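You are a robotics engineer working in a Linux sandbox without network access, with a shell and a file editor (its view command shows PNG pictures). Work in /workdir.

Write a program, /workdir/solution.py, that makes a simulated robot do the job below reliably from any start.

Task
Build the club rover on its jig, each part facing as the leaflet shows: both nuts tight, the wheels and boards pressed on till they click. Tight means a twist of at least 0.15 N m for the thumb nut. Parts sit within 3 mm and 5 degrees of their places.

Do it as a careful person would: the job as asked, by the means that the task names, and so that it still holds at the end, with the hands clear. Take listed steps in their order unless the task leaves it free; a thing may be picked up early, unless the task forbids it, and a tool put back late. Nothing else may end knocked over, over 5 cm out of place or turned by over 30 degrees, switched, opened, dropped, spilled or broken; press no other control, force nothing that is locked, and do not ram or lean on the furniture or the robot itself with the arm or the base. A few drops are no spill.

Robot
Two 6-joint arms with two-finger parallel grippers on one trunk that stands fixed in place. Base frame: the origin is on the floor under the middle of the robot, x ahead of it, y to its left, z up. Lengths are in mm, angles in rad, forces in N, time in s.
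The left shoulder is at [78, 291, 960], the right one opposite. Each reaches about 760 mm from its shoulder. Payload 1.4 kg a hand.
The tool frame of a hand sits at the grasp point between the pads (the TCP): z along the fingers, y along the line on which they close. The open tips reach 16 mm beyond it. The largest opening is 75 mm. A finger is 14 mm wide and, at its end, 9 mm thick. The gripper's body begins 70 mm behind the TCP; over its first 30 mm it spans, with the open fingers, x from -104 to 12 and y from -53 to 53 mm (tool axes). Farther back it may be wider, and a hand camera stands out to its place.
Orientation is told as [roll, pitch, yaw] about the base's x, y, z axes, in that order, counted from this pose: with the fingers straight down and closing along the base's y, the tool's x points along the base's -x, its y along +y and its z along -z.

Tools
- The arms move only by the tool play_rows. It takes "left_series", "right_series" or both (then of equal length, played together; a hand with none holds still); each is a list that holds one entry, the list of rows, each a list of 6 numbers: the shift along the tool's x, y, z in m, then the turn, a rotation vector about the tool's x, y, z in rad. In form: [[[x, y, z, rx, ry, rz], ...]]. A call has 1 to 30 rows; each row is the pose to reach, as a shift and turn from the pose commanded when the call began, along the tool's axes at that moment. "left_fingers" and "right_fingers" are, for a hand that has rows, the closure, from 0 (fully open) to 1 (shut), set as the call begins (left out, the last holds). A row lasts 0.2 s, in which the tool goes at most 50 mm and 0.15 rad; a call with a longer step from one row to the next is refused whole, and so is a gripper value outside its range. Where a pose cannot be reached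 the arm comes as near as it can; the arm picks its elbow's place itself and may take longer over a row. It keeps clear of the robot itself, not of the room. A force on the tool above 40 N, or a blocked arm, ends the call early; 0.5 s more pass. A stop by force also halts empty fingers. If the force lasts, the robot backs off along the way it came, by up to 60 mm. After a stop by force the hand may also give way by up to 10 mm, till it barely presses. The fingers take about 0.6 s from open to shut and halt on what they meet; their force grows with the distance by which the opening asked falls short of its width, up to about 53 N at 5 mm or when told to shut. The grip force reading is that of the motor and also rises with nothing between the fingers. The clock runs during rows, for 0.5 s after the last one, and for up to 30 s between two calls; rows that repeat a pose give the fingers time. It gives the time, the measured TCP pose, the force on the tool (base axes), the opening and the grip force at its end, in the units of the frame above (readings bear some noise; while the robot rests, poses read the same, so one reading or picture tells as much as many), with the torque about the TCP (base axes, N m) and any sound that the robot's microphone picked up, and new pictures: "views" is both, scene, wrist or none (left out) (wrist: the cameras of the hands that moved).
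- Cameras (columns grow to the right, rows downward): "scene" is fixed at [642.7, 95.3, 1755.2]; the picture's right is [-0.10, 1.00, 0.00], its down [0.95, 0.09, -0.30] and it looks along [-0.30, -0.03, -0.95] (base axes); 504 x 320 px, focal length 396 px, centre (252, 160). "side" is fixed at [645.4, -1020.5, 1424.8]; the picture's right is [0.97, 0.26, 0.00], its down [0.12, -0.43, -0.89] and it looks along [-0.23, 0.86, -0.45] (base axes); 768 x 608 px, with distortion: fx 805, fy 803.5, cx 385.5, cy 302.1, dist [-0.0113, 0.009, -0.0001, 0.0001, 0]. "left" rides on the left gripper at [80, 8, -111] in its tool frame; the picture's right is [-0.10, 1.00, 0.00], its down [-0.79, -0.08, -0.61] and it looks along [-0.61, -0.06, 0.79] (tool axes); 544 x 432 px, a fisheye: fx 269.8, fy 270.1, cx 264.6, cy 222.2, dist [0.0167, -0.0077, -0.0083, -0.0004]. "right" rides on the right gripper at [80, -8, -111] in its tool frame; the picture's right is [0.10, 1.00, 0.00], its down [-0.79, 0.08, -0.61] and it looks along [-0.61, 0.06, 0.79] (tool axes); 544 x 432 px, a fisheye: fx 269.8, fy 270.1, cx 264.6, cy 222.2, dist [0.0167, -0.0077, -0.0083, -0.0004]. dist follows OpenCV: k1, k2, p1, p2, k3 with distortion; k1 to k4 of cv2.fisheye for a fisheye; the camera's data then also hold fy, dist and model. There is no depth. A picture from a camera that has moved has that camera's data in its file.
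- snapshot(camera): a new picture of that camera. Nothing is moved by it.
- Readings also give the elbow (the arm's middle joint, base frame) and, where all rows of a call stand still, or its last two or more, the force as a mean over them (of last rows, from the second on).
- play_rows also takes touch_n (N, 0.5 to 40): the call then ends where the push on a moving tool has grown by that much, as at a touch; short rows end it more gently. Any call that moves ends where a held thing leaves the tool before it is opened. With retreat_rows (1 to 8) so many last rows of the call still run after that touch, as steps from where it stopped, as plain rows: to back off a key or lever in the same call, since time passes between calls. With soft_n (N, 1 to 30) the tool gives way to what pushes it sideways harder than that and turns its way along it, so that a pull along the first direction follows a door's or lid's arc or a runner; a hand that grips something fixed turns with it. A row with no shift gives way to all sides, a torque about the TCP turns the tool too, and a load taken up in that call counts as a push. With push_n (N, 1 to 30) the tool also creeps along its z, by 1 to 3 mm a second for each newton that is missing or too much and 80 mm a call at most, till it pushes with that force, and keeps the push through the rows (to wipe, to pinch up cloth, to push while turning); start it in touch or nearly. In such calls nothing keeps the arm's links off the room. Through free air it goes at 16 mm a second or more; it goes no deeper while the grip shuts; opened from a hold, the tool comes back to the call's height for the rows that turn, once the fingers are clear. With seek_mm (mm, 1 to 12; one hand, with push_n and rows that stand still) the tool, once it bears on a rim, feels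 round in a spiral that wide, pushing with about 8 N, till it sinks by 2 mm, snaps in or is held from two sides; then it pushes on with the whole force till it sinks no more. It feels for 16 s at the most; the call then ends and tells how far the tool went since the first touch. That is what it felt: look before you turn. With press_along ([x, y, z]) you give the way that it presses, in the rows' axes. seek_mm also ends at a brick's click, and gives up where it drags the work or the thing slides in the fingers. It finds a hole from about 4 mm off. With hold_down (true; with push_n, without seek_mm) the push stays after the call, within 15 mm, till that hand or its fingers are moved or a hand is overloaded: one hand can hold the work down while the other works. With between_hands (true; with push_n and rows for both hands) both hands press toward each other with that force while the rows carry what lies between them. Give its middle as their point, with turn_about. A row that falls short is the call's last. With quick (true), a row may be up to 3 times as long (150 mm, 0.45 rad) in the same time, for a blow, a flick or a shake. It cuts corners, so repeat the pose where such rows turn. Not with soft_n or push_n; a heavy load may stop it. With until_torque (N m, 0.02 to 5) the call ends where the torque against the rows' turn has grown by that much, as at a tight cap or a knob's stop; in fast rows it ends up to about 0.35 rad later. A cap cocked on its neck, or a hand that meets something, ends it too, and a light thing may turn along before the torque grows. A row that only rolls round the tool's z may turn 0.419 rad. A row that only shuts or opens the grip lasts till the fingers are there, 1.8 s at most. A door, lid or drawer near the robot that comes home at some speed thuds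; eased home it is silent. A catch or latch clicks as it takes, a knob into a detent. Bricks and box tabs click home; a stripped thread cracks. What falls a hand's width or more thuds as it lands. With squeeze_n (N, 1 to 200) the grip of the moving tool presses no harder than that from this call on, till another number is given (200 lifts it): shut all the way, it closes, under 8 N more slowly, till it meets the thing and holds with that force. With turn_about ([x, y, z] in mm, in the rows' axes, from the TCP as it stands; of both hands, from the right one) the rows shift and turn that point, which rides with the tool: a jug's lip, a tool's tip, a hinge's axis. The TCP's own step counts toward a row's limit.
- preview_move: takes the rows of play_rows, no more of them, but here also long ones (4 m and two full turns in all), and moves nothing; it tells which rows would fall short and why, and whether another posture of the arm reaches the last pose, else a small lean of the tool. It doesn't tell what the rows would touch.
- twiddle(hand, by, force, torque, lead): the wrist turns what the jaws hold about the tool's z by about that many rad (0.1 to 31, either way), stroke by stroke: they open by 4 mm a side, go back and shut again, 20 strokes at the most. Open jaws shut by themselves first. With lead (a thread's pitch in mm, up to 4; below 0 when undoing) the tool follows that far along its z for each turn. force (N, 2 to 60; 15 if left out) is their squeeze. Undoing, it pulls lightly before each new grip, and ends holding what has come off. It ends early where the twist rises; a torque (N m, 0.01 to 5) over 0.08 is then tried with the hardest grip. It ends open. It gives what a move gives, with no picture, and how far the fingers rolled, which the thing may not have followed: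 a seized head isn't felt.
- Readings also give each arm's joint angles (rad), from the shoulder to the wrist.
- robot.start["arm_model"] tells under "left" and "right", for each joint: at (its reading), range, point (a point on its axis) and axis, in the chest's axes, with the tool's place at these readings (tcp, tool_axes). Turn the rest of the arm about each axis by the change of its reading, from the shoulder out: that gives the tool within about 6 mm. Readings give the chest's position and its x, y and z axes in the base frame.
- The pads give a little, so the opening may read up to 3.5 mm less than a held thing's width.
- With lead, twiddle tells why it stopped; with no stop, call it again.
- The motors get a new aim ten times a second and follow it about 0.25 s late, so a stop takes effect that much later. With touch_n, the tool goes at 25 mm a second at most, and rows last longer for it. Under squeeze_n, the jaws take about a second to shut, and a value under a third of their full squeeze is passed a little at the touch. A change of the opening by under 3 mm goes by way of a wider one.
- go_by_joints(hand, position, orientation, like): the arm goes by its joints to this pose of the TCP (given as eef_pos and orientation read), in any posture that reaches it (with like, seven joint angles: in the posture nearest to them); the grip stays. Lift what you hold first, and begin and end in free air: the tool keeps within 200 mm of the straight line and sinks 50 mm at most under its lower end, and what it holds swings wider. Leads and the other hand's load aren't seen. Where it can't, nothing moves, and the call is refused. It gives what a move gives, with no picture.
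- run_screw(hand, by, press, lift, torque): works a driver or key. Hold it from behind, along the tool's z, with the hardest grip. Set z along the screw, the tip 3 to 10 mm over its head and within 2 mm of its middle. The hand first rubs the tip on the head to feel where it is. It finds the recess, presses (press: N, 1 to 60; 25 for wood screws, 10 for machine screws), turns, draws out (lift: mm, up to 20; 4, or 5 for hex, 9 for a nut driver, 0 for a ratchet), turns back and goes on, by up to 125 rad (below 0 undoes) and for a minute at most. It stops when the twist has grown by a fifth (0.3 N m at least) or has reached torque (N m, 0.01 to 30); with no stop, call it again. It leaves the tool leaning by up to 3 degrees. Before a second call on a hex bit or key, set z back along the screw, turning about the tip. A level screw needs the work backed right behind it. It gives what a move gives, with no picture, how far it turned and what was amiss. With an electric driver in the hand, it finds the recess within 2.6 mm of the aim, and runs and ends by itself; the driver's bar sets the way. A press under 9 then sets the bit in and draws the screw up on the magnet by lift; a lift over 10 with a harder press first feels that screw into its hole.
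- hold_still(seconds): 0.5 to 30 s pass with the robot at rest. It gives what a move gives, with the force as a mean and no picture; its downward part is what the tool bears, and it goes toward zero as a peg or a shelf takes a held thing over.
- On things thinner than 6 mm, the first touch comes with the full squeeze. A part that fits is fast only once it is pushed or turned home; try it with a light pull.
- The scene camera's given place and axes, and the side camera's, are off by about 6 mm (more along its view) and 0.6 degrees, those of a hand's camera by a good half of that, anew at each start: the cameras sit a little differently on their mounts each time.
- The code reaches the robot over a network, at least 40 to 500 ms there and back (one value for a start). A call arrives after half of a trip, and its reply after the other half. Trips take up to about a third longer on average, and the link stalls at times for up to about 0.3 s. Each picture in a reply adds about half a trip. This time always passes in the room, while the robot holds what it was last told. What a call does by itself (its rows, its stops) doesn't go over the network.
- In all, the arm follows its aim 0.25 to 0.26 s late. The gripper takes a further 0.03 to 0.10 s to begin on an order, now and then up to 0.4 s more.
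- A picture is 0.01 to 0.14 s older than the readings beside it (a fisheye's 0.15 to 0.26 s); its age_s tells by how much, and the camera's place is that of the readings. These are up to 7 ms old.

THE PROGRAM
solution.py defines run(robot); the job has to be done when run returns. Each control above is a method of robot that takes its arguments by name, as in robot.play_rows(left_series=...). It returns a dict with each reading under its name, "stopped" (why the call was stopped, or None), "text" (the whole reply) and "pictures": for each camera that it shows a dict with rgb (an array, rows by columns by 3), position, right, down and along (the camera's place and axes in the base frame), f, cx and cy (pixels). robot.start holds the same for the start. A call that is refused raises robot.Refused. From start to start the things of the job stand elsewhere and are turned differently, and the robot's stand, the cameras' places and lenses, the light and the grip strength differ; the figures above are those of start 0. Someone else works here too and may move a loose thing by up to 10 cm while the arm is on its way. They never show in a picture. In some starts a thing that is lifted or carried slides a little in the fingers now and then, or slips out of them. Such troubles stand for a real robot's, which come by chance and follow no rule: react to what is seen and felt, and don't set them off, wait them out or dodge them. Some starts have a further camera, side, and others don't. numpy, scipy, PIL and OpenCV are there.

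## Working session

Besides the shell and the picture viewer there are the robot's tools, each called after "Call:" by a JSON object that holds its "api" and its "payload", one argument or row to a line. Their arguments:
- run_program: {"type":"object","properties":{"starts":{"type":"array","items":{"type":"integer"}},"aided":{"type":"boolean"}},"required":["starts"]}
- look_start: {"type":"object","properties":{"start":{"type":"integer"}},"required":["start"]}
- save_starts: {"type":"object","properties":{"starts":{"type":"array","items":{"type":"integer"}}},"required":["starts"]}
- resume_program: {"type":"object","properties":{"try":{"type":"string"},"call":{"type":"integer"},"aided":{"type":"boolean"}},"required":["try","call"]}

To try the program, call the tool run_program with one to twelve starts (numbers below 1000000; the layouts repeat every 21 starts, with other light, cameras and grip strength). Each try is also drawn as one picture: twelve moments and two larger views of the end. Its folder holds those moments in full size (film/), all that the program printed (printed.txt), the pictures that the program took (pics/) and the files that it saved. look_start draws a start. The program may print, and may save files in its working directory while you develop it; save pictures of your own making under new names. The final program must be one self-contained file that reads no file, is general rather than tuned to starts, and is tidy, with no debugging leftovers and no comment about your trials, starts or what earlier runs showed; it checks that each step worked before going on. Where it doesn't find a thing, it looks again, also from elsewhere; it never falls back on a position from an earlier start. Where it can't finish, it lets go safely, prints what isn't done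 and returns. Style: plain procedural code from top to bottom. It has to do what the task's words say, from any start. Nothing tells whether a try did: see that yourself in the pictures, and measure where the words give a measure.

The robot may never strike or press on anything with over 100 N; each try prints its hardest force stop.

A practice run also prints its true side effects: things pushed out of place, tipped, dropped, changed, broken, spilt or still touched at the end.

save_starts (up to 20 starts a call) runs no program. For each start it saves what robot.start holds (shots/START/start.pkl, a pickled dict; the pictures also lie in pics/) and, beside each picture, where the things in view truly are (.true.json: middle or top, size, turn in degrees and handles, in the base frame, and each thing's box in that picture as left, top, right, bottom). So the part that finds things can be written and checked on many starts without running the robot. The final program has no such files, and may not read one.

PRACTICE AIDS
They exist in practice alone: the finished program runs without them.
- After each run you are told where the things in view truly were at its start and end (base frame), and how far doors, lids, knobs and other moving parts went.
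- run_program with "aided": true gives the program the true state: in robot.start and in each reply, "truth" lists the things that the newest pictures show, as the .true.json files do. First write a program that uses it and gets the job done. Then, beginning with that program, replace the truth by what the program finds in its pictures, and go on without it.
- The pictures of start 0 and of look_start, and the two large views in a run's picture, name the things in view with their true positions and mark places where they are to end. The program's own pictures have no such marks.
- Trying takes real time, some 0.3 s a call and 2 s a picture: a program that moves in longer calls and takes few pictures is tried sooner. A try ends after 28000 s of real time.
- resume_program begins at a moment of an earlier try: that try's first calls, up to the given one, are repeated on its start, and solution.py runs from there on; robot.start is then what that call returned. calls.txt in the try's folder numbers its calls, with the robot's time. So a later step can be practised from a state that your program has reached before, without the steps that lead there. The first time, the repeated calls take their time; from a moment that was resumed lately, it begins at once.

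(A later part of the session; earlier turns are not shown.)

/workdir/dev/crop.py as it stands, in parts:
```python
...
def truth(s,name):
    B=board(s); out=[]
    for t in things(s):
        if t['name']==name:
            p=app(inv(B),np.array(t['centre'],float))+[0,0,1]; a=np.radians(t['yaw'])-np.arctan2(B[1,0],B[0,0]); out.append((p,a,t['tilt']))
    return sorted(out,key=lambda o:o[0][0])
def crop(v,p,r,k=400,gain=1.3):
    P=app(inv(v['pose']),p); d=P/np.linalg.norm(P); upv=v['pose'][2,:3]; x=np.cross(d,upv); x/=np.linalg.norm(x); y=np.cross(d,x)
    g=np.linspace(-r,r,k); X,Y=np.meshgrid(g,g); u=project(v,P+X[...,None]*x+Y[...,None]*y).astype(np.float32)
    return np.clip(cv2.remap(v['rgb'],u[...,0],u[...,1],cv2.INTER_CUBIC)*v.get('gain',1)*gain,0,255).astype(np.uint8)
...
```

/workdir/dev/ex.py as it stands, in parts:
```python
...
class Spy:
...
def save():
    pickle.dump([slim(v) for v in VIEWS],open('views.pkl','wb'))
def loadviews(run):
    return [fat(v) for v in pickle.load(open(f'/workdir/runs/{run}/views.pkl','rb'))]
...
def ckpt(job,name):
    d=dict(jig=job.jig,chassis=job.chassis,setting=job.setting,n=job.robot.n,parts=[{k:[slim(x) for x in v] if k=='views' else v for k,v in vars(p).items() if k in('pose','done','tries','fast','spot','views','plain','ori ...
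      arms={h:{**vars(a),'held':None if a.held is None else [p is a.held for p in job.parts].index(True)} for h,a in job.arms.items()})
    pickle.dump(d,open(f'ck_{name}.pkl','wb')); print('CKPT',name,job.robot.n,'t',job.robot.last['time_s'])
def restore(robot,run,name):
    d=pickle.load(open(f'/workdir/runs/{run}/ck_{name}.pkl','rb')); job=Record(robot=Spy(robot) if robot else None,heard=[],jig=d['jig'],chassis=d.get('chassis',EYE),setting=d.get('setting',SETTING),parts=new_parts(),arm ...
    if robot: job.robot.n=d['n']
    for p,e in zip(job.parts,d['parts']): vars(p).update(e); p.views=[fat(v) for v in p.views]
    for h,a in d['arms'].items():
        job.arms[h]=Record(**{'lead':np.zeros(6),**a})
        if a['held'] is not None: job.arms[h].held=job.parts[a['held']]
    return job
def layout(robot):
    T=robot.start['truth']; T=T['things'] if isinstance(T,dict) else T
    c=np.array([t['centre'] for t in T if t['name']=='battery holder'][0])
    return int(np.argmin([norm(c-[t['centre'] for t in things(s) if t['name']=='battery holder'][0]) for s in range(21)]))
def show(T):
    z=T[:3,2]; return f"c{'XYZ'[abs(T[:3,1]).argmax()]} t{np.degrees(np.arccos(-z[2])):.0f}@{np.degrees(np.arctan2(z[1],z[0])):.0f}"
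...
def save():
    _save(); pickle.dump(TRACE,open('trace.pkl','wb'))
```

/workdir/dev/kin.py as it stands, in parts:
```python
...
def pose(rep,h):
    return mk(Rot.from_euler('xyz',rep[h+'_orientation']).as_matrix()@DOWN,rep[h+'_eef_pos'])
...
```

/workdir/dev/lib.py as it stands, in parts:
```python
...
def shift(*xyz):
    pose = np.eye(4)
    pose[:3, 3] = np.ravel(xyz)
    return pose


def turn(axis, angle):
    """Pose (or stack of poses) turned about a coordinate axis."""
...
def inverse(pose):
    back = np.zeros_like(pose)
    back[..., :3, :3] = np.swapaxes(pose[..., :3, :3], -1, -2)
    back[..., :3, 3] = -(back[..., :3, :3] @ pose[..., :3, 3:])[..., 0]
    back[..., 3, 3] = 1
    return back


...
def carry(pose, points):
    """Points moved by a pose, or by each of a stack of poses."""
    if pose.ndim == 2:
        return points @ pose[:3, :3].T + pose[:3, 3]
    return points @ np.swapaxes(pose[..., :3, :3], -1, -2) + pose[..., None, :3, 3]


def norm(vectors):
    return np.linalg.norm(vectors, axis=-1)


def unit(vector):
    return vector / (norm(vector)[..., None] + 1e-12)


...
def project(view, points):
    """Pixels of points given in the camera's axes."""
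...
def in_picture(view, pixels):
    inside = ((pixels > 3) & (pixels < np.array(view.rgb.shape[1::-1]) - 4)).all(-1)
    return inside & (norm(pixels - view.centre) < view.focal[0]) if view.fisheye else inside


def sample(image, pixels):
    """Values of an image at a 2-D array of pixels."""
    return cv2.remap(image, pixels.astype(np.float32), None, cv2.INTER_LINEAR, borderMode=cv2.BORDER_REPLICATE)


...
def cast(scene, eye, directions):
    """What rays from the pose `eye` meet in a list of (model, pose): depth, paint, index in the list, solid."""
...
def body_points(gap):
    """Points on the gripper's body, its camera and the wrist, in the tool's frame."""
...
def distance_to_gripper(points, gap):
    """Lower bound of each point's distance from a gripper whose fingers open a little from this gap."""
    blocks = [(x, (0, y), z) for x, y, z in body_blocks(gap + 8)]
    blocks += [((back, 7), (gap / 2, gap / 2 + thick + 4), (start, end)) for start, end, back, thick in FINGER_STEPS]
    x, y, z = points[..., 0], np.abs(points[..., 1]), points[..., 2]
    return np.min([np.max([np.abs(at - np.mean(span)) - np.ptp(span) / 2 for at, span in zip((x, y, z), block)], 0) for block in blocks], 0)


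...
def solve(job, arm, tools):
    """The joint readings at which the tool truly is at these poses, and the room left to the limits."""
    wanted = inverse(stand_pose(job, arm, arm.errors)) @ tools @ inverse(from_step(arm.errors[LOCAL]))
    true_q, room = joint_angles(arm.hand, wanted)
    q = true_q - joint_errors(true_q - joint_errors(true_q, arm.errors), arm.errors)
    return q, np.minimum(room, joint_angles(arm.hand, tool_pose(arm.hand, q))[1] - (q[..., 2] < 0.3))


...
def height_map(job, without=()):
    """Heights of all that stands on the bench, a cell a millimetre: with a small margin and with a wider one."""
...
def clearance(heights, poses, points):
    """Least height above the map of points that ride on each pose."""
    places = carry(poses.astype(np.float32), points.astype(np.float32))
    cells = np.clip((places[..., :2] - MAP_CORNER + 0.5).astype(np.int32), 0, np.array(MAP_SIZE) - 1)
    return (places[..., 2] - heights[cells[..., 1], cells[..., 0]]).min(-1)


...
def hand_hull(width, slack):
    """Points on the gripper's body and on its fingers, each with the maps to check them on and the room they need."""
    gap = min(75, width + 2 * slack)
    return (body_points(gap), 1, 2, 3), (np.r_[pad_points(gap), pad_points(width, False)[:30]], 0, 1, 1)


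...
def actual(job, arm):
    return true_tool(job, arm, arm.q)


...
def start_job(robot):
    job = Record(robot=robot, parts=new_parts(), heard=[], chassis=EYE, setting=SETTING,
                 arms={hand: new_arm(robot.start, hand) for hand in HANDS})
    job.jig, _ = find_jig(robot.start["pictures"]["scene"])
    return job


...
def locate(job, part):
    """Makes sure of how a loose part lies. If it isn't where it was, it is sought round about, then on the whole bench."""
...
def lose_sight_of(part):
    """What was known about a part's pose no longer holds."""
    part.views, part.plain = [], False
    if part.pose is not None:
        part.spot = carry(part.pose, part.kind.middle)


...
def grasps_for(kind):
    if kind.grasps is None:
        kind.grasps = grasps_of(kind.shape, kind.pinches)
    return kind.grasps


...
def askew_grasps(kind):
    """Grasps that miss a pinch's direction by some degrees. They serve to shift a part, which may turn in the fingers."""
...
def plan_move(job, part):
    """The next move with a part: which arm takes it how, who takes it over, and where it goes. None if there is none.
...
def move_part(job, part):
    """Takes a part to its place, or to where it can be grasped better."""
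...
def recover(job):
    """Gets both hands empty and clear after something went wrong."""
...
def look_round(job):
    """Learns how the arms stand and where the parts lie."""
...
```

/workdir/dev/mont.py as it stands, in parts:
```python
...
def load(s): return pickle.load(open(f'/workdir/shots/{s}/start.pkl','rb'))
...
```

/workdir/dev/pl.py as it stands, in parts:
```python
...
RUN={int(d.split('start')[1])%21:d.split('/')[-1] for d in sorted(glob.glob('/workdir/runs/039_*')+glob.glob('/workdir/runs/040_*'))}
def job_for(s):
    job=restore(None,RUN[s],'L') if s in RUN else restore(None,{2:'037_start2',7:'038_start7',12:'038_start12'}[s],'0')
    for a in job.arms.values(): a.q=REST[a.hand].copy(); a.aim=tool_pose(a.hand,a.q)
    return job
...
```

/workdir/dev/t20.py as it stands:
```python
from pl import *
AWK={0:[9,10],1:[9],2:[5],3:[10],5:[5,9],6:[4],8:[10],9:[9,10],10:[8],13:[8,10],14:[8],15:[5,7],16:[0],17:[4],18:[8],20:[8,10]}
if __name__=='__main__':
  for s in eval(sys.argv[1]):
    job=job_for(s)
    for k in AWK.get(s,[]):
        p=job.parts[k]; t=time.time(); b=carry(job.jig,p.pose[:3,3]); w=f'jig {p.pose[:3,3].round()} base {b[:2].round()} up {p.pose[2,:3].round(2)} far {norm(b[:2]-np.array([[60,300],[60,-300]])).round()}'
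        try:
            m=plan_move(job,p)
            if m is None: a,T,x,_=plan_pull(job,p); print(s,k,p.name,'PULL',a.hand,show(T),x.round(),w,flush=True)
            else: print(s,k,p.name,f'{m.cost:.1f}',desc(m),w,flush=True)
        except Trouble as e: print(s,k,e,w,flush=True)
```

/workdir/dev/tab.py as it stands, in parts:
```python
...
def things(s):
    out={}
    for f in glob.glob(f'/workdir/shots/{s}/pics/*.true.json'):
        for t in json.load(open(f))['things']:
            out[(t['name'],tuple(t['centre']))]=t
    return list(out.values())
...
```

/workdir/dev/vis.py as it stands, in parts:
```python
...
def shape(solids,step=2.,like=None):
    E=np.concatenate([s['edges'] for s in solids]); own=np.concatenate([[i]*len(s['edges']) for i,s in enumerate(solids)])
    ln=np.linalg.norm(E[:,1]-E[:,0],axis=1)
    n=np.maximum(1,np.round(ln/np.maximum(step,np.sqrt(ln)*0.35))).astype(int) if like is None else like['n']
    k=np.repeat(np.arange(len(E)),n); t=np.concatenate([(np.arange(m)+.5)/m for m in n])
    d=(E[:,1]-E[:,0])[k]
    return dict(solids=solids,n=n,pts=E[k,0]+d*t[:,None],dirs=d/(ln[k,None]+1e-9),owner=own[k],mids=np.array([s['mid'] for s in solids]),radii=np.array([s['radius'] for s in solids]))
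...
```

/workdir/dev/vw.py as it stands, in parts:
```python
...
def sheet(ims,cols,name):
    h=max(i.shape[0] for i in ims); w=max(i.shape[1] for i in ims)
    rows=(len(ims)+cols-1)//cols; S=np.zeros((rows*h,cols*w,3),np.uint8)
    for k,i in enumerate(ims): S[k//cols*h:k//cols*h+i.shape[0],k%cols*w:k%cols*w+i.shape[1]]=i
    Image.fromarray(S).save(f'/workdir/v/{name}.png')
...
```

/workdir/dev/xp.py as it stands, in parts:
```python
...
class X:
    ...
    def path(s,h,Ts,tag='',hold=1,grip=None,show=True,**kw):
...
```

```bash
cd /workdir; cat >> dev/ex.py <<'E'
AWK={0:[9,10],1:[9],2:[5],3:[10],5:[5,9],6:[4],8:[10],9:[9,10],10:[8],13:[8,10],14:[8],15:[5,7],16:[0],17:[4],18:[8],20:[8,10]}
def fetch(robot,which,first=None,rounds=4):
    import traceback
    job=first or start_job(Spy(robot))
    try:
        if first is None: look_round(job); ckpt(job,'0')
        for k in which:
            part=job.parts[k]
            for n in range(rounds+1):
                try:
                    locate(job,part); print('AT',part.name,part.pose[:3,3].round(),part.pose[2,:3].round(2),'yaw',np.degrees(np.arctan2(part.pose[1,0],part.pose[0,0])).round())
                    ckpt(job,f'{k}_{n}')
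                    m=plan_move(job,part)
                    if m is not None and m.final and m.true is None: print('READY',round(m.cost,1)); break
                    if n<rounds: move_part(job,part)
                except Trouble as e:
                    print(e,'; again'); part.tries+=1; recover(job); lose_sight_of(part)
    except Exception: traceback.print_exc(file=sys.stdout)
    save(); print('DONE t',job.robot.last['time_s'])
    return job
E
cat > solution.py <<'E'
import sys; sys.path.insert(0,'/workdir/dev')
from ex import *
def run(robot):
    import contextlib
    with open('log.txt','w') as f, contextlib.redirect_stdout(f):
        fetch(robot,AWK[layout(robot)],rounds=3)
E
ls runs | tail -30
```

```text
034_start20
034_start4
035_start12
035_start2
036_start12
036_start20
037_start12
037_start2
037_start5
037_start7
038_start12
038_start7
039_start210
039_start211
039_start213
039_start214
039_start215
039_start216
039_start218
039_start219
039_start220
039_start223
039_start224
039_start225
040_start221
040_start226
040_start227
040_start228
040_start229
040_start230
```

Call:
{"api": "run_program", "payload": {
  "starts": [210,216,227,224],
  "aided": true
}}

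```text
start 210: the program ran to its end; ended at 368 s after 145 calls; force stops 0; side effects: none; picture: runs/041_start210/film.png
truly, at the start (base frame, mm): battery holder middle [312.0, 62.0, 760.0], turned 10.0 degrees; gear motor middle [293.0, 203.0, 761.0], turned 131.0 degrees; gear motor middle [514.0, -18.0, 761.0], turned 139.0 degrees; motor clamp middle [216.0, 273.0, 762.0], turned -45.0 degrees; thumb nut middle [383.0, 204.0, 757.0], turned 180.0 degrees; thumb nut middle [276.0, 371.0, 757.0], turned -17.0 degrees; drive wheel middle [389.0, 304.0, 778.0], turned -135.0 degrees; drive wheel middle [615.0, 77.0, 778.0], turned 45.0 degrees; controller board middle [506.0, -144.0, 756.0], turned -137.0 degrees; line sensor middle [405.0, -60.0, 750.0], turned 138.0 degrees; sonar module middle [641.0, -141.0, 758.0], turned 148.0 degrees; rover chassis middle [456.0, 145.0, 787.0], turned -45.0 degrees; green work board middle [450.0, 139.0, 757.0], turned -45.0 degrees; red banana plug middle [255.0, 481.0, 746.0], turned 139.0 degrees; rover leaflet middle [629.0, 374.0, 873.0], turned -52.0 degrees; red banana plug middle [226.0, 509.0, 746.0], turned 162.0 degrees
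truly, at the end (base frame, mm): battery holder middle [312.0, 62.0, 760.0], turned 10.0 degrees; gear motor middle [293.0, 203.0, 761.0], turned 131.0 degrees; gear motor middle [514.0, -18.0, 761.0], turned 139.0 degrees; motor clamp middle [216.0, 273.0, 762.0], turned -45.0 degrees; thumb nut middle [383.0, 204.0, 757.0], turned 180.0 degrees; thumb nut middle [276.0, 371.0, 757.0], turned -17.0 degrees; drive wheel middle [389.0, 304.0, 778.0], turned -135.0 degrees; drive wheel middle [615.0, 77.0, 778.0], turned 45.0 degrees; controller board middle [506.0, -144.0, 756.0], turned -137.0 degrees; line sensor middle [314.0, 283.0, 762.0], turned -45.0 degrees; sonar module middle [641.0, -149.0, 758.0], turned 116.0 degrees; knurled nut middle [823.0, -89.0, 757.0], turned -135.0 degrees; green work board middle [450.0, 139.0, 757.0], turned -45.0 degrees; rover chassis middle [456.0, 145.0, 787.0], turned -45.0 degrees; red banana plug middle [226.0, 509.0, 746.0], turned 162.0 degrees; yellow banana plug middle [209.0, 526.0, 746.0], turned -50.0 degrees

start 216: the program ran to its end; ended at 350 s after 150 calls; force stops 0; side effects: none; picture: runs/041_start216/film.png
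truly, at the start (base frame, mm): battery holder middle [554.0, 268.0, 757.0], turned -10.0 degrees; gear motor middle [556.0, 132.0, 761.0], turned 39.0 degrees; gear motor middle [335.0, -90.0, 761.0], turned 50.0 degrees; motor clamp middle [626.0, 208.0, 762.0], turned -135.0 degrees; thumb nut middle [619.0, 95.0, 757.0], turned 94.0 degrees; thumb nut middle [774.0, 225.0, 747.0], turned 104.0 degrees; drive wheel middle [657.0, 36.0, 778.0], turned 135.0 degrees; drive wheel middle [431.0, -191.0, 778.0], turned -45.0 degrees; controller board middle [259.0, -43.0, 756.0], turned -28.0 degrees; line sensor middle [377.0, -339.0, 762.0], turned -21.0 degrees; sonar module middle [474.0, -152.0, 758.0], turned 38.0 degrees; rover chassis middle [499.0, -32.0, 787.0], turned -135.0 degrees; green work board middle [492.0, -25.0, 757.0], turned -135.0 degrees; knurled nut middle [264.0, -399.0, 757.0], turned 135.0 degrees; rover leaflet middle [669.0, -257.0, 873.0], turned -133.0 degrees
truly, at the end (base frame, mm): battery holder middle [553.0, 268.0, 757.0], turned -10.0 degrees; gear motor middle [556.0, 132.0, 761.0], turned 39.0 degrees; gear motor middle [335.0, -90.0, 761.0], turned 50.0 degrees; motor clamp middle [595.0, 226.0, 754.0], turned -129.0 degrees; thumb nut middle [619.0, 95.0, 757.0], turned 94.0 degrees; thumb nut middle [770.0, 226.0, 749.0], turned 98.0 degrees; drive wheel middle [657.0, 36.0, 778.0], turned 135.0 degrees; drive wheel middle [431.0, -191.0, 778.0], turned -45.0 degrees; controller board middle [259.0, -43.0, 756.0], turned -28.0 degrees; line sensor middle [377.0, -339.0, 762.0], turned -21.0 degrees; sonar module middle [474.0, -152.0, 758.0], turned 38.0 degrees; red banana plug middle [834.0, 170.0, 746.0], turned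 49.0 degrees; red banana plug middle [863.0, 198.0, 746.0], turned 72.0 degrees; yellow banana plug middle [880.0, 215.0, 746.0], turned -140.0 degrees; rover leaflet middle [669.0, -257.0, 873.0], turned -133.0 degrees; rover chassis middle [498.0, -32.0, 787.0], turned -135.0 degrees

start 227: the program ran to its end; ended at 328 s after 98 calls; force stops 0; side effects: none; picture: runs/041_start227/film.png
truly, at the start (base frame, mm): battery holder middle [728.0, 178.0, 761.0], turned 95.0 degrees; gear motor middle [486.0, 132.0, 761.0], turned 36.0 degrees; gear motor middle [264.0, -90.0, 761.0], turned 53.0 degrees; motor clamp middle [556.0, 208.0, 762.0], turned -135.0 degrees; thumb nut middle [481.0, 49.0, 757.0], turned 172.0 degrees; thumb nut middle [698.0, 13.0, 747.0], turned -151.0 degrees; drive wheel middle [587.0, 36.0, 778.0], turned 135.0 degrees; drive wheel middle [360.0, -191.0, 778.0], turned -45.0 degrees; controller board middle [485.0, -164.0, 762.0], turned 7.0 degrees; line sensor middle [347.0, -322.0, 762.0], turned -4.0 degrees; sonar module middle [292.0, -12.0, 758.0], turned 6.0 degrees; rover chassis middle [428.0, -32.0, 787.0], turned -135.0 degrees; green work board middle [421.0, -25.0, 757.0], turned -135.0 degrees; knurled nut middle [194.0, -399.0, 757.0], turned 135.0 degrees; rover leaflet middle [630.0, -234.0, 873.0], turned -135.0 degrees
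truly, at the end (base frame, mm): battery holder middle [728.0, 178.0, 761.0], turned 95.0 degrees; gear motor middle [486.0, 132.0, 761.0], turned 36.0 degrees; gear motor middle [264.0, -90.0, 761.0], turned 53.0 degrees; motor clamp middle [556.0, 208.0, 762.0], turned -135.0 degrees; thumb nut middle [481.0, 50.0, 757.0], turned 173.0 degrees; thumb nut middle [708.0, 6.0, 747.0], turned -146.0 degrees; drive wheel middle [587.0, 36.0, 778.0], turned 135.0 degrees; drive wheel middle [360.0, -191.0, 778.0], turned -45.0 degrees; controller board middle [485.0, -164.0, 762.0], turned 7.0 degrees; line sensor middle [347.0, -322.0, 762.0], turned -4.0 degrees; sonar module middle [292.0, -12.0, 758.0], turned 6.0 degrees; red banana plug middle [764.0, 170.0, 746.0], turned -120.0 degrees; red banana plug middle [792.0, 198.0, 746.0], turned -173.0 degrees; yellow banana plug middle [809.0, 215.0, 746.0], turned -140.0 degrees; red patch lead middle [884.0, 78.0, 742.0]; yellow banana plug middle [837.0, 243.0, 746.0], turned 46.0 degrees

start 224: the program ran to its end; ended at 286 s after 109 calls; force stops 0; side effects: none; picture: runs/041_start224/film.png
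truly, at the start (base frame, mm): battery holder middle [381.0, 86.0, 760.0], turned -88.0 degrees; gear motor middle [451.0, 186.0, 761.0], turned 86.0 degrees; gear motor middle [450.0, -127.0, 761.0], turned 94.0 degrees; motor clamp middle [446.0, 290.0, 762.0], turned -90.0 degrees; thumb nut middle [542.0, 368.0, 757.0], turned -65.0 degrees; thumb nut middle [349.0, 35.0, 749.0], turned -113.0 degrees; drive wheel middle [590.0, 190.0, 778.0], turned 180.0 degrees; drive wheel middle [590.0, -130.0, 778.0], turned 0.0 degrees; controller board middle [666.0, -180.0, 756.0], turned -9.0 degrees; line sensor middle [380.0, -266.0, 762.0], turned 75.0 degrees; sonar module middle [421.0, -369.0, 754.0], turned -27.0 degrees; green work board middle [516.0, 30.0, 757.0], turned -90.0 degrees; rover chassis middle [525.0, 30.0, 787.0], turned -90.0 degrees; yellow banana plug middle [620.0, 474.0, 746.0], turned -95.0 degrees; red banana plug middle [620.0, 450.0, 746.0], turned 117.0 degrees; yellow banana plug middle [620.0, 514.0, 746.0], turned 91.0 degrees
truly, at the end (base frame, mm): battery holder middle [381.0, 86.0, 760.0], turned -88.0 degrees; gear motor middle [451.0, 186.0, 761.0], turned 86.0 degrees; gear motor middle [450.0, -127.0, 761.0], turned 94.0 degrees; motor clamp middle [446.0, 290.0, 762.0], turned -90.0 degrees; thumb nut middle [542.0, 368.0, 757.0], turned -65.0 degrees; thumb nut middle [349.0, 35.0, 749.0], turned -113.0 degrees; drive wheel middle [590.0, 190.0, 778.0], turned 180.0 degrees; drive wheel middle [590.0, -130.0, 778.0], turned 0.0 degrees; controller board middle [664.0, -189.0, 756.0], turned -17.0 degrees; line sensor middle [380.0, -266.0, 762.0], turned 75.0 degrees; sonar module middle [421.0, -369.0, 754.0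], turned -27.0 degrees; rover leaflet middle [811.0, 20.0, 873.0], turned -92.0 degrees; green work board middle [516.0, 30.0, 757.0], turned -90.0 degrees; rover chassis middle [525.0, 30.0, 787.0], turned -90.0 degrees; knurled nut middle [619.0, -395.0, 757.0], turned 180.0 degrees; red banana plug middle [620.0, 410.0, 746.0], turned 94.0 degrees
```

```bash
cd /workdir; for r in runs/041_*; do echo == $r; cut -c1-260 $r/log.txt | grep -v '^CKPT' ; done
```

```text
== runs/041_start210
 closely line sensor [ 109. -183.  751.] [0.49 1.23 3.98]
AT line sensor [ 109. -191.  758.] [-0.07 -0.75  0.66] yaw -177.0
## line sensor right 38.0 cY t15@94 LOOSE 4.3 t 91.2
 refit 0.46 [0.54 2.35] [-0.  -0.  -0.2 -0.1  0.4 -0. ] close [-0.  -1.1  0.3] gap 33.6 38.0
 grip 0.59 187 [ 3.4  1.   3.5 -0.2  2.8 -0.8]
 grip 0.55 187 [ 0.1  0.   0.1 -0.  -0.2  0.1]
 closely line sensor [ 109. -183.  754.] [0.49 2.55 3.81]
AT line sensor [ 110. -193.  758.] [-0.   -0.58  0.82] yaw -180.0
## line sensor right 32.0 cY t16@54 LOOSE 3.1 t 127.2
 refit 0.44 [0.36 0.45] [ 0.1 -0.  -0.1  0.  -0.   0. ] close [-0.3 -0.8  0.2] gap 31.2 32.0
 grip 0.41 152 [1.4 0.  0.1 6.3 0.6 0.8]
 grip 0.58 151 [-0.1  0.1  0.  -0.2 -0.  -0.3]
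 closely line sensor [-200.   -4.  767.] [0.65 3.06 3.16]
AT line sensor [-200.   -3.  774.] [ 0. -0.  1.] yaw -0.0
READY 1.1
AT sonar [333. -68. 762.] [0. 1. 0.] yaw -167.0
## pull sonar right cX t45@72 [-23. -87.   0.] t 175.6
 refit 0.54 [0.39 0.76] [-0.1 -0.  -0.1 -0.  -0.   0.2] pulled [ -3.5  -0.5 -11.9] [ 3.  4. -0.]
 closely sonar [ 310. -160.  758.] [0.06 0.02 0.14]
 closely sonar [335. -74. 757.] [0.53 2.66 2.2 ]
AT sonar [335. -69. 762.] [0. 1. 0.] yaw -175.0
## pull sonar right cX t45@72 [-23. -87.   0.] t 233.8
 refit 0.43 [0.36 0.99] [-0.2 -0.  -0.1 -0.  -0.   0.1] pulled [ -3.1  -3.2 -12.3] [ 4.  7. -4.]
 closely sonar [ 312. -161.  758.] [ 0.09 -0.23  0.  ]
 closely sonar [337. -75. 758.] [0.5  2.13 2.51]
AT sonar [337. -70. 762.] [0. 1. 0.] yaw 176.0
## pull sonar right cX t45@72 [-23. -87.   0.] t 295.5
 refit 0.46 [0.44 0.77] [-0.1  0.1 -0.3 -0.  -0.   0.2] pulled [ -4.9  -1.8 -12.5] [ 2.  5. -1.]
 closely sonar [ 314. -162.  757.] [ 0.1  -0.26  0.  ]
 closely sonar [339. -78. 758.] [0.56 2.35 1.97]
AT sonar [341. -73. 762.] [0. 1. 0.] yaw 161.0
DONE t 367.2
== runs/041_start216
 closely left thumb nut [-376.   11.  746.] [0.45 0.75 1.02]
 closely left thumb nut [-376.   11.  746.] [0.5  0.92 1.16]
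AT left thumb nut [-376.   12.  747.] [ 0. -0.  1.] yaw 4.0
## pull left thumb nut left cZ t52@120 [ 64. -64.   0.] t 94.7
 refit 0.35 [0.68 2.19] [ 0.1 -1.7  0.4  0.   0.  -0.4] pulled [-7.1 -1.6 -3. ] [-7.  8. -4.]
 closely left thumb nut [-312.  -53.  747.] [0.19 0.03 0.67]
 closely left thumb nut [-374.   12.  745.] [0.15 0.11 1.45]
 closely left thumb nut [-372.    9.  750.] [0.35 1.33 1.01]
 closely left thumb nut [-374.   18.  744.] [0.49 1.9  1.1 ]
 closely left thumb nut [-375.   18.  744.] [0.46 2.01 1.05]
AT left thumb nut [-373.   15.  746.] [ 0.35 -0.68  0.64] yaw 150.0
## pull left thumb nut left cZ t52@128 [ 45. -78.   0.] t 216.8
 refit 0.49 [0.57 2.6 ] [ 1.6 -2.2  1.3  2.8 -0.1  1.1] pulled [ 5.2 -0.2 -8.2] [-3.  5. -0.]
 closely left thumb nut [-326.  -65.  747.] [0.12 0.   0.03]
 closely left thumb nut [-374.   10.  748.] [0.48 1.58 1.01]
 closely left thumb nut [-373.   10.  750.] [0.48 1.71 1.17]
AT left thumb nut [-372.    9.  750.] [-0.05  0.71  0.7 ] yaw -15.0
## pull left thumb nut left cZ t52@128 [ 64. -64.   0.] t 281.0
 refit 0.55 [0.57 2.61] [ 0.3 -0.6  0.2  0.  -0.   3. ] pulled [ -0.2  -1.4 -10.4] [-4.  4. -2.]
 closely left thumb nut [-309.  -55.  750.] [0.03 0.27 0.87]
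 closely left thumb nut [-374.    6.  751.] [0.45 0.94 1.03]
 closely left thumb nut [-375.   11.  748.] [0.5  1.69 1.06]
 closely left thumb nut [-373.   11.  750.] [0.49 1.06 1.14]
AT left thumb nut [-375.   10.  748.] [ 0.98 -0.2  -0.09] yaw 21.0
DONE t 350.0
== runs/041_start224
 find controller [224. 136. 760.] [0.28 0.26 1.8 ]
 find controller [ -56. -144.  760.] [0.19 0.01 0.14]
 find controller [-24. 212. 784.] [ 0.09 -0.29  0.  ]
 closely controller [224. 136. 760.] [0.39 0.9  2.77]
 find right thumb nut [  -4. -176.  750.] [0.29 0.76 1.04]
 find right thumb nut [156. -80. 760.] [0.17 0.19 1.08]
 find right thumb nut [156. -52. 760.] [0.54 0.03 1.2 ]
 closely right thumb nut [  -4. -176.  750.] [0.63 2.53 1.48]
 closely controller [210. 140. 756.] [0.39 0.96 4.29]
AT controller [211. 141. 759.] [-0.29 -0.    0.96] yaw 81.0
## pull controller right cX t45@112 [87. 23.  0.] t 119.0
 refit 0.38 [0.39 0.56] [ 0.2  0.1 -0.   0.2 -0.2  0.1] pulled [ -8.1 -12.8 -18.8] [ -1. -11.   1.]
 closely controller [298. 164. 756.] [ 0.06 -0.41  0.  ]
 closely controller [212. 142. 756.] [0.42 1.06 2.88]
AT controller [212. 143. 758.] [-0.29 -0.01  0.96] yaw 77.0
## pull controller right cZ t45@112 [53. 14.  0.] t 169.4
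 refit 0.44 [0.51 1.27] [-0.1  0.  -0.1  0.5  0.3  0.1] pulled [ -4.3  -9.3 -11. ] [ 0. -5.  3.]
 closely controller [265. 156. 755.] [ 0.1  -0.12  0.  ]
 closely controller [217. 142. 756.] [0.41 1.07 3.36]
AT controller [218. 142. 758.] [-0.28 -0.01  0.96] yaw 70.0
## pull controller right cX t45@112 [87. 23.  0.] t 229.4
 refit 0.39 [0.38 1.05] [ 0.1 -0.2  0.2 -0.  -0.1  0.3] pulled [ -6.6 -13.3 -18.7] [-1. -7.  2.]
 closely controller [305. 165. 756.] [ 0.03 -0.65  0.  ]
 closely controller [220. 139. 756.] [0.41 0.94 4.85]
AT controller [220. 139. 759.] [-0.29 -0.    0.96] yaw 72.0
DONE t 285.2
== runs/041_start227
 find right wheel [ 188. -196.  784.] None
 closely left thumb nut [-223.  157.  746.] [0.61 2.09 1.22]
AT left thumb nut [-223.  158.  747.] [-0. -0.  1.] yaw 171.0
## pull left thumb nut left cZ t52@96 [ 21. -21.   0.] t 103.6
 refit 0.51 [0.78 2.43] [-0.2  2.8 -1.7  2.2 -2.7 -0.4] pulled [-11.5   4.3   0.9] [-6. 10. -2.]
 closely left thumb nut [-202.  140.  745.] [0.45 1.87 1.09]
 closely left thumb nut [-225.  163.  744.] [0.65 2.04 1.42]
AT left thumb nut [-223.  164.  746.] [-0. -0.  1.] yaw 97.0
## pull left thumb nut left cZ t52@104 [ 23. -87.   0.] t 169.1
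 refit 0.58 [0.73 2.58] [ 2.3 -0.2  0.6 -0.   0.  -0.3] pulled [-0.9  6.9 -1.7] [-1.  5.  1.]
 closely left thumb nut [-197.   76.  746.] [0. 0. 0.]
 closely left thumb nut [-224.  167.  746.] [0.68 2.13 1.26]
AT left thumb nut [-224.  167.  746.] [-0.  0.  1.] yaw -79.0
## pull left thumb nut left cZ t52@104 [ 23. -87.   0.] t 249.8
 refit 0.58 [0.74 2.65] [ 1.   0.2  0.2 -0.   0.  -0.2] pulled [-1.1  4.1 -1.2] [-2.  7. -0.]
 closely left thumb nut [-199.   81.  746.] [0. 0. 0.]
 closely left thumb nut [-225.  170.  746.] [0.68 1.98 1.24]
AT left thumb nut [-225.  170.  746.] [-0.  0.  1.] yaw -74.0
DONE t 327.0
```

```bash
cd /workdir/dev; cat t10.py; cat tr.py; cat t14.py; cat vw.py
```

```text
from t9 import *
def diag(job,p,poses,slack=5,lift=(0,0,25)):
    maps=height_map(job,[p]); G=grasps_for(p.kind)
    for arm in job.arms.values():
        tools=(poses[:,None]@G.poses).reshape(-1,4,4); W=np.tile(G.widths,len(poses)); ok=tools[:,2,2]<-.3
        tools,W=tools[ok],W[ok]
        room=np.min([solve(job,arm,t)[1] for t in (tools,shift(lift)@tools,tools@shift(0,0,-35))],0)
        body=np.zeros(len(W)); fing=body.copy()
        for w in np.unique(W):
            (b,_,_,_),(f,_,_,_)=hand_hull(w,slack); m=W==w; body[m]=clearance(maps[1],tools[m],b); fing[m]=clearance(maps[0],tools[m],f)
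        good=(room>.035)&(body>3)&(fing>1); m=np.minimum(np.minimum((room-.035)*100,body-3),(fing-1)*3); i=m.argmax()
        print('  ',arm.hand,'ok',good.sum(),{float(w):int(good[W==w].sum()) for w in np.unique(W[good])},'best',W[i],show(tools[i]),f'room{room[i]:.2f} body{body[i]:.1f} fing{fing[i]:.1f}')
if __name__=='__main__':
  k=int(sys.argv[1])
  for s in map(int,sys.argv[2:]):
    job=restore(None,f'032_start{s}','0'); P=posed(s)
    for j,(p,T) in enumerate(zip(job.parts,P)): p.pose=T if j>=k else p.home
    p=job.parts[k]; print(s%21,p.pose[:3,3].round(),p.pose[:3,0].round(2),p.pose[2,:3].round(2),'base',(job.jig@p.pose)[:2,3].round())
    diag(job,p,p.pose@p.kind.turns); diag(job,p,p.home@p.kind.turns,2,(0,0,14))
from ex import *
T=pickle.load(open(f'/workdir/runs/{sys.argv[1]}/trace.pkl','rb')); a,b=int(sys.argv[2]),int(sys.argv[3]); ref=None
for e in T:
    if a<=e.n<=b:
        if ref is None or ref.hand!=e.hand or apart(ref.actual,e.actual)[0]>90: ref=e; print('ref',e.hand,e.actual[:3,3].round(1),show(e.actual))
        print(e.n,f'{e.t:.0f}',e.who[:34].ljust(34),'at',rel(e.actual,ref.actual),'free',(e.free-e.actual)[:3,3].round(1),'cmd',(e.cmd-e.actual)[:3,3].round(1),'g',e.gap,'F',e.w[:3].round(0))
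from ex import *
run=sys.argv[1]; a,b=int(sys.argv[2]),int(sys.argv[3]); k=int(sys.argv[4]); r=float(sys.argv[5]); P=new_parts(); ims=[]
at=eval(sys.argv[6]) if len(sys.argv)>6 else None
for v in pickle.load(open(f'/workdir/runs/{run}/views.pkl','rb')):
    if a<=v.call<=b:
        fat(v); T=v.parts[k][1]
        c=at if at is not None else carry(T,P[k].kind.middle)
        sc=[(P[k].kind.shape,T)] if T is not None else []
        ims.append(lab(crop(v,c,r,380,sc+[(CHASSIS,v.chassis)]),f'{v.call} {v.hand} {v.score:.2f}'))
sheet(ims[:12],4 if len(ims)>6 else 3,'a')
import pickle, numpy as np, cv2, sys
from PIL import Image
def load(run): return pickle.load(open(f'/workdir/runs/{run}/log.pkl','rb'))
def sheet(ims,cols,name):
    h=max(i.shape[0] for i in ims); w=max(i.shape[1] for i in ims)
    rows=(len(ims)+cols-1)//cols; S=np.zeros((rows*h,cols*w,3),np.uint8)
    for k,i in enumerate(ims): S[k//cols*h:k//cols*h+i.shape[0],k%cols*w:k%cols*w+i.shape[1]]=i
    Image.fromarray(S).save(f'/workdir/v/{name}.png')
def lab(im,t):
    im=np.ascontiguousarray(im); cv2.putText(im,str(t),(3,16),0,0.55,(0,0,0),3); cv2.putText(im,str(t),(3,16),0,0.55,(255,255,0),1); return im
def up(im,k): return cv2.resize(im,None,fx=k,fy=k,interpolation=cv2.INTER_CUBIC)
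def pic(r): return r['pictures'][r['hand']] if r.get('hand') in r['pictures'] else list(r['pictures'].values())[0]
if __name__=='__main__':
    L=load(sys.argv[1]); idx=eval(sys.argv[2]); k=float(sys.argv[3]); cols=int(sys.argv[4])
    sl=eval('np.s_['+sys.argv[5]+']') if len(sys.argv)>5 else np.s_[:,:]
    sheet([lab(up(pic(L[i])['rgb'][sl][::-1,::-1].copy(),k),i) for i in idx if L[i]['pictures']],cols,'a')
```

View /workdir/runs/041_start216/film.png

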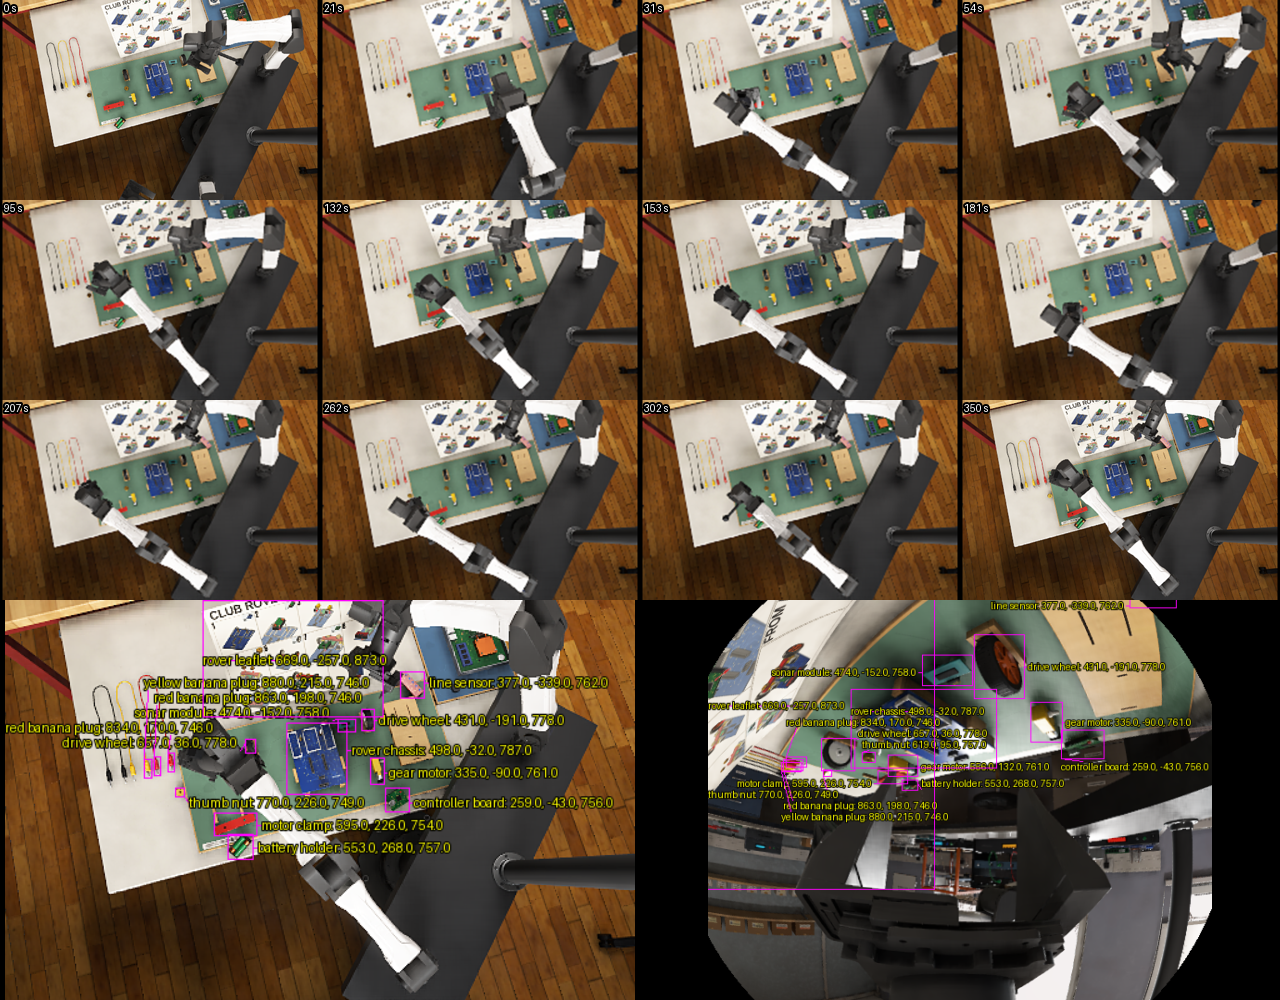

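```bash
cd /workdir/dev; export OMP_NUM_THREADS=1 OPENBLAS_NUM_THREADS=1
cat > t21.py <<'E'
from t20 import *
job=restore(None,'041_start216','4_0'); maps=height_map(job,[job.parts[4]]); cl=job.parts[3]
for e in pickle.load(open('/workdir/runs/041_start216/trace.pkl','rb')):
    if 'pull' in e.who and e.t<200:
        P=carry(inverse(e.actual),carry(cl.pose,cl.kind.shape.points)); d=distance_to_gripper(P,0)
        print(e.n,round(e.t),e.who[:25],e.actual[:3,3].round(),'body',clearance(maps[0],e.actual,body_points(0)).round(1),'clamp',d.min().round(1),P[d.argmin()].round(),e.w[:3].round())
def diag(job,p,G,poses,slack=5,lift=(0,0,25)):
    maps=height_map(job,[p])
    for arm in job.arms.values():
        tools=(poses[:,None]@G.poses).reshape(-1,4,4); W=np.tile(G.widths,len(poses)); ok=(tools[:,2,2]<-.3)&(abs(tools[:,2,1])<.4)
        tools,W=tools[ok],W[ok]
        room=np.min([solve(job,arm,t)[1] for t in (tools,shift(lift)@tools,tools@shift(0,0,-35))],0)
        body=np.zeros(len(W)); fing=body.copy()
        for w in np.unique(W):
            (b,_,_,_),(f,_,_,_)=hand_hull(w,slack); m=W==w; body[m]=clearance(maps[1],tools[m],b); fing[m]=clearance(maps[0],tools[m],f)
        good=(room>.035)&(body>3)&(fing>1); m=np.minimum(np.minimum((room-.035)*100,body-3),(fing-1)*3); i=m.argmax()
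        if m[i]>-40: print('  ',arm.hand,'ok',good.sum(),'best',W[i],show(tools[i]),f'room{room[i]:.2f} body{body[i]:.1f} fing{fing[i]:.1f}')
if __name__=='__main__':
  for s,k in [(0,10),(3,10),(8,10),(9,10),(13,10),(10,8),(13,8),(14,8),(18,8),(6,4),(17,4)]:
    job=job_for(s); p=job.parts[k]
    for q in job.parts[:k]: q.pose=q.home
    print(s,p.name,'yaw',np.degrees(np.arctan2(p.pose[1,0],p.pose[0,0])).round(),p.pose[:3,3].round())
    diag(job,p,grasps_for(p.kind),p.pose@p.kind.turns); diag(job,p,askew_grasps(p.kind),p.pose@p.kind.turns[::4],4)
E
python3 t21.py
```

```text
39 115 travel<travel_to<pull [-369.    2.  791.] body 35.2 clamp 21.7 [-10. -76. -54.] [ 3. -4.  2.]
41 117 creep<hover<pull [-369.    2.  776.] body 19.6 clamp 9.4 [-11. -63. -63.] [ 3. -3.  4.]
42 118 creep<hover<pull [-370.   -1.  773.] body 16.2 clamp 6.1 [-15. -60. -64.] [-5.  7. -2.]
43 124 pull<move_part<fetch [-313.  -66.  764.] body 5.6 clamp -7.2 [-35. -14. -20.] [-7.  8. -4.]
44 126 creep<pull<move_part [-304.  -66.  782.] body 25.4 clamp 0.2 [  6. -13.  11.] [-2.  1. -2.]
0 sonar yaw -167.0 [333. -68. 762.]
   left ok 0 best 21.0 cY t55@13 room0.06 body2.3 fing-8.8
   right ok 0 best 21.0 cY t35@13 room0.03 body36.9 fing-6.6
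   left ok 0 best 28.0 cY t58@-15 room0.06 body-6.6 fing0.1
   right ok 0 best 22.0 cY t27@31 room0.06 body45.8 fing-1.1
3 sonar yaw 18.0 [247. 181. 741.]
   right ok 0 best 45.1 cX t36@106 room0.71 body2.2 fing-6.6
   right ok 0 best 28.0 cY t22@178 room-0.00 body15.9 fing5.2
8 sonar yaw -177.0 [121. 167. 752.]
   right ok 0 best 45.1 cX t45@93 room0.16 body-1.7 fing3.3
   right ok 0 best 48.0 cX t60@84 room0.56 body-22.5 fing1.2
9 sonar yaw -146.0 [ 74. 135. 762.]
   left ok 0 best 50.0 cX t58@96 room0.21 body-27.3 fing-2.5
   right ok 0 best 50.0 cX t58@96 room0.44 body-27.3 fing-2.5
13 sonar yaw -153.0 [ 13. 137. 762.]
   left ok 0 best 21.0 cY t45@27 room0.06 body-14.2 fing2.8
   right ok 0 best 45.1 cX t55@117 room0.06 body-21.1 fing-4.8
   left ok 0 best 22.0 cY t31@58 room0.02 body-15.2 fing-4.2
   right ok 0 best 50.0 cY t62@142 room0.06 body-22.6 fing4.5
10 controller yaw -115.0 [190. 145. 758.]
   right ok 0 best 52.0 cX t34@65 room0.05 body34.1 fing0.2
   right ok 3 best 56.0 cX t44@65 room0.35 body27.9 fing3.0
13 controller yaw 101.0 [107. 129. 764.]
   left ok 0 best 62.0 cY t49@42 room0.04 body-24.6 fing7.0
   right ok 0 best 50.0 cY t53@163 room0.06 body-7.3 fing-4.2
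14 controller yaw 81.0 [210. 142. 758.]
   right ok 0 best 52.0 cX t33@81 room0.04 body34.4 fing0.0
   right ok 0 best 62.0 cX t44@58 room0.12 body27.6 fing0.3
18 controller yaw 93.0 [320. 137. 758.]
   right ok 0 best 52.0 cX t29@92 room0.10 body36.4 fing0.0
   right ok 0 best 66.0 cX t44@57 room0.55 body11.5 fing0.3
6 left thumb nut yaw -12.0 [-376.   11.  747.]
   left ok 0 best 22.7 cY t55@138 room0.07 body-9.0 fing-4.5
   left ok 0 best 24.0 cY t54@137 room0.01 body-10.0 fing-4.9
17 left thumb nut yaw -171.0 [-223.  159.  746.]
   left ok 0 best 22.7 cX t55@99 room0.02 body-10.4 fing0.2
   right ok 0 best 22.7 cY t55@174 room0.03 body-8.0 fing-7.1
   left ok 0 best 24.0 cX t58@97 room0.09 body-17.5 fing-1.7
   right ok 0 best 24.0 cY t59@171 room0.14 body-21.0 fing-5.4
```

```bash
cd /workdir/dev; export OMP_NUM_THREADS=1 OPENBLAS_NUM_THREADS=1
cat > t22.py <<'E'
from pl import *
for s in range(21):
    for t in things(s):
        if t['name']=='rover leaflet':
            c,y,_=truth(s,'rover leaflet')[0]; print(s,c.round(),np.degrees(y).round()%360,t.get('size'),end=' | ')
ims=[]
for s,k in [(0,10),(3,10),(9,10),(13,10),(14,8),(20,8),(15,7),(5,9)]:
    job=job_for(s); p=job.parts[k]; v=min(p.views,key=lambda v:norm(v.pose[:3,3]-p.pose[:3,3]))
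    ims.append(lab(crop(v,p.pose[:3,3],90,380),f'{s}:{k}'))
sheet(ims,4,'a')
E
python3 t22.py
```

```text
0 [-40. 284. 873.] 353.0 [420.0, 193.0, 265.0] | 3 [-30. 276. 873.] 357.0 [420.0, 193.0, 265.0] | 6 [ 38. 280. 873.] 2.0 [420.0, 193.0, 265.0] | 17 [  0. 286. 873.] 0.0 [420.0, 193.0, 265.0] | 19 [-21. 287. 873.] 0.0 [420.0, 193.0, 265.0] | 
```

View /workdir/v/a.png

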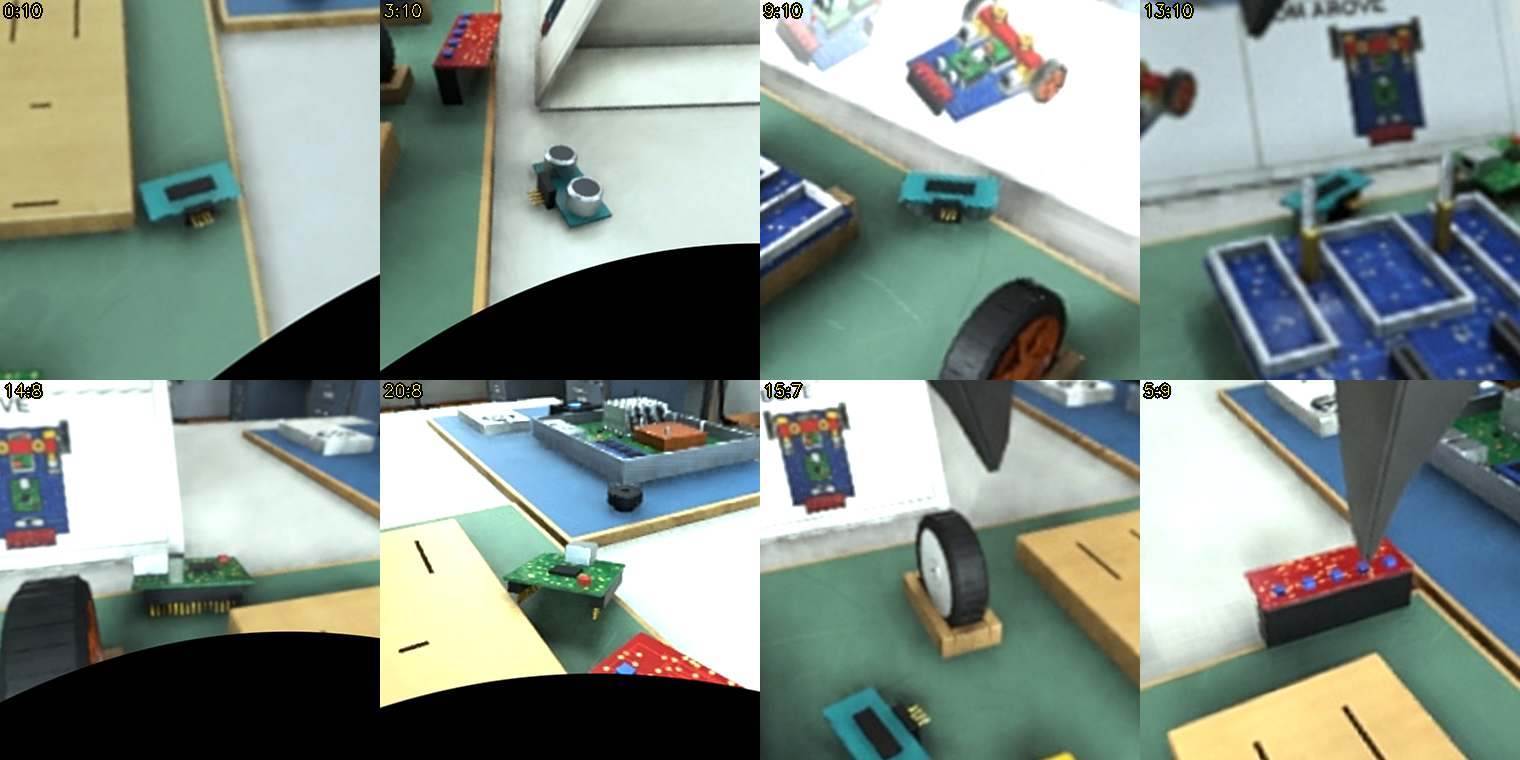

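```bash
cd /workdir/dev; export OMP_NUM_THREADS=1 OPENBLAS_NUM_THREADS=1
cat > t23.py <<'E'
from pl import *
ims=[]
for s in (0,3,6,17,19,13):
    V=loadviews(RUN[s]); tr=truth(s,'rover leaflet') or [((0,283,873),0,0)]; c,y,_=tr[0]
    L=shift(c[0],c[1],740)@turn(2,y)
    u,h=np.meshgrid(np.arange(-260,260,1.0),np.arange(280,-20,-1.0)); P=carry(L,np.dstack([u,-96.5*(1-h/265),h]))
    acc=np.zeros(u.shape+(3,)); best=np.zeros(u.shape)
    for v in V:
        loc=carry(inverse(v.pose),P); px=project(v,loc); ok=in_picture(v,px)
        d=cast(v.near,v.pose,unit(loc[::4,::4]).reshape(-1,3))[0].reshape(loc[::4,::4].shape[:2]); ok&=np.kron(d>5000,np.ones((4,4)))>0
        w=ok/norm(loc); m=w>best; acc[m]=sample(v.image,px)[m]; best[m]=w[m]
    ims.append(lab(np.clip(acc*.9,0,255).astype(np.uint8),s))
sheet(ims,3,'a')
E
python3 t23.py
```

```text
(no output)
```

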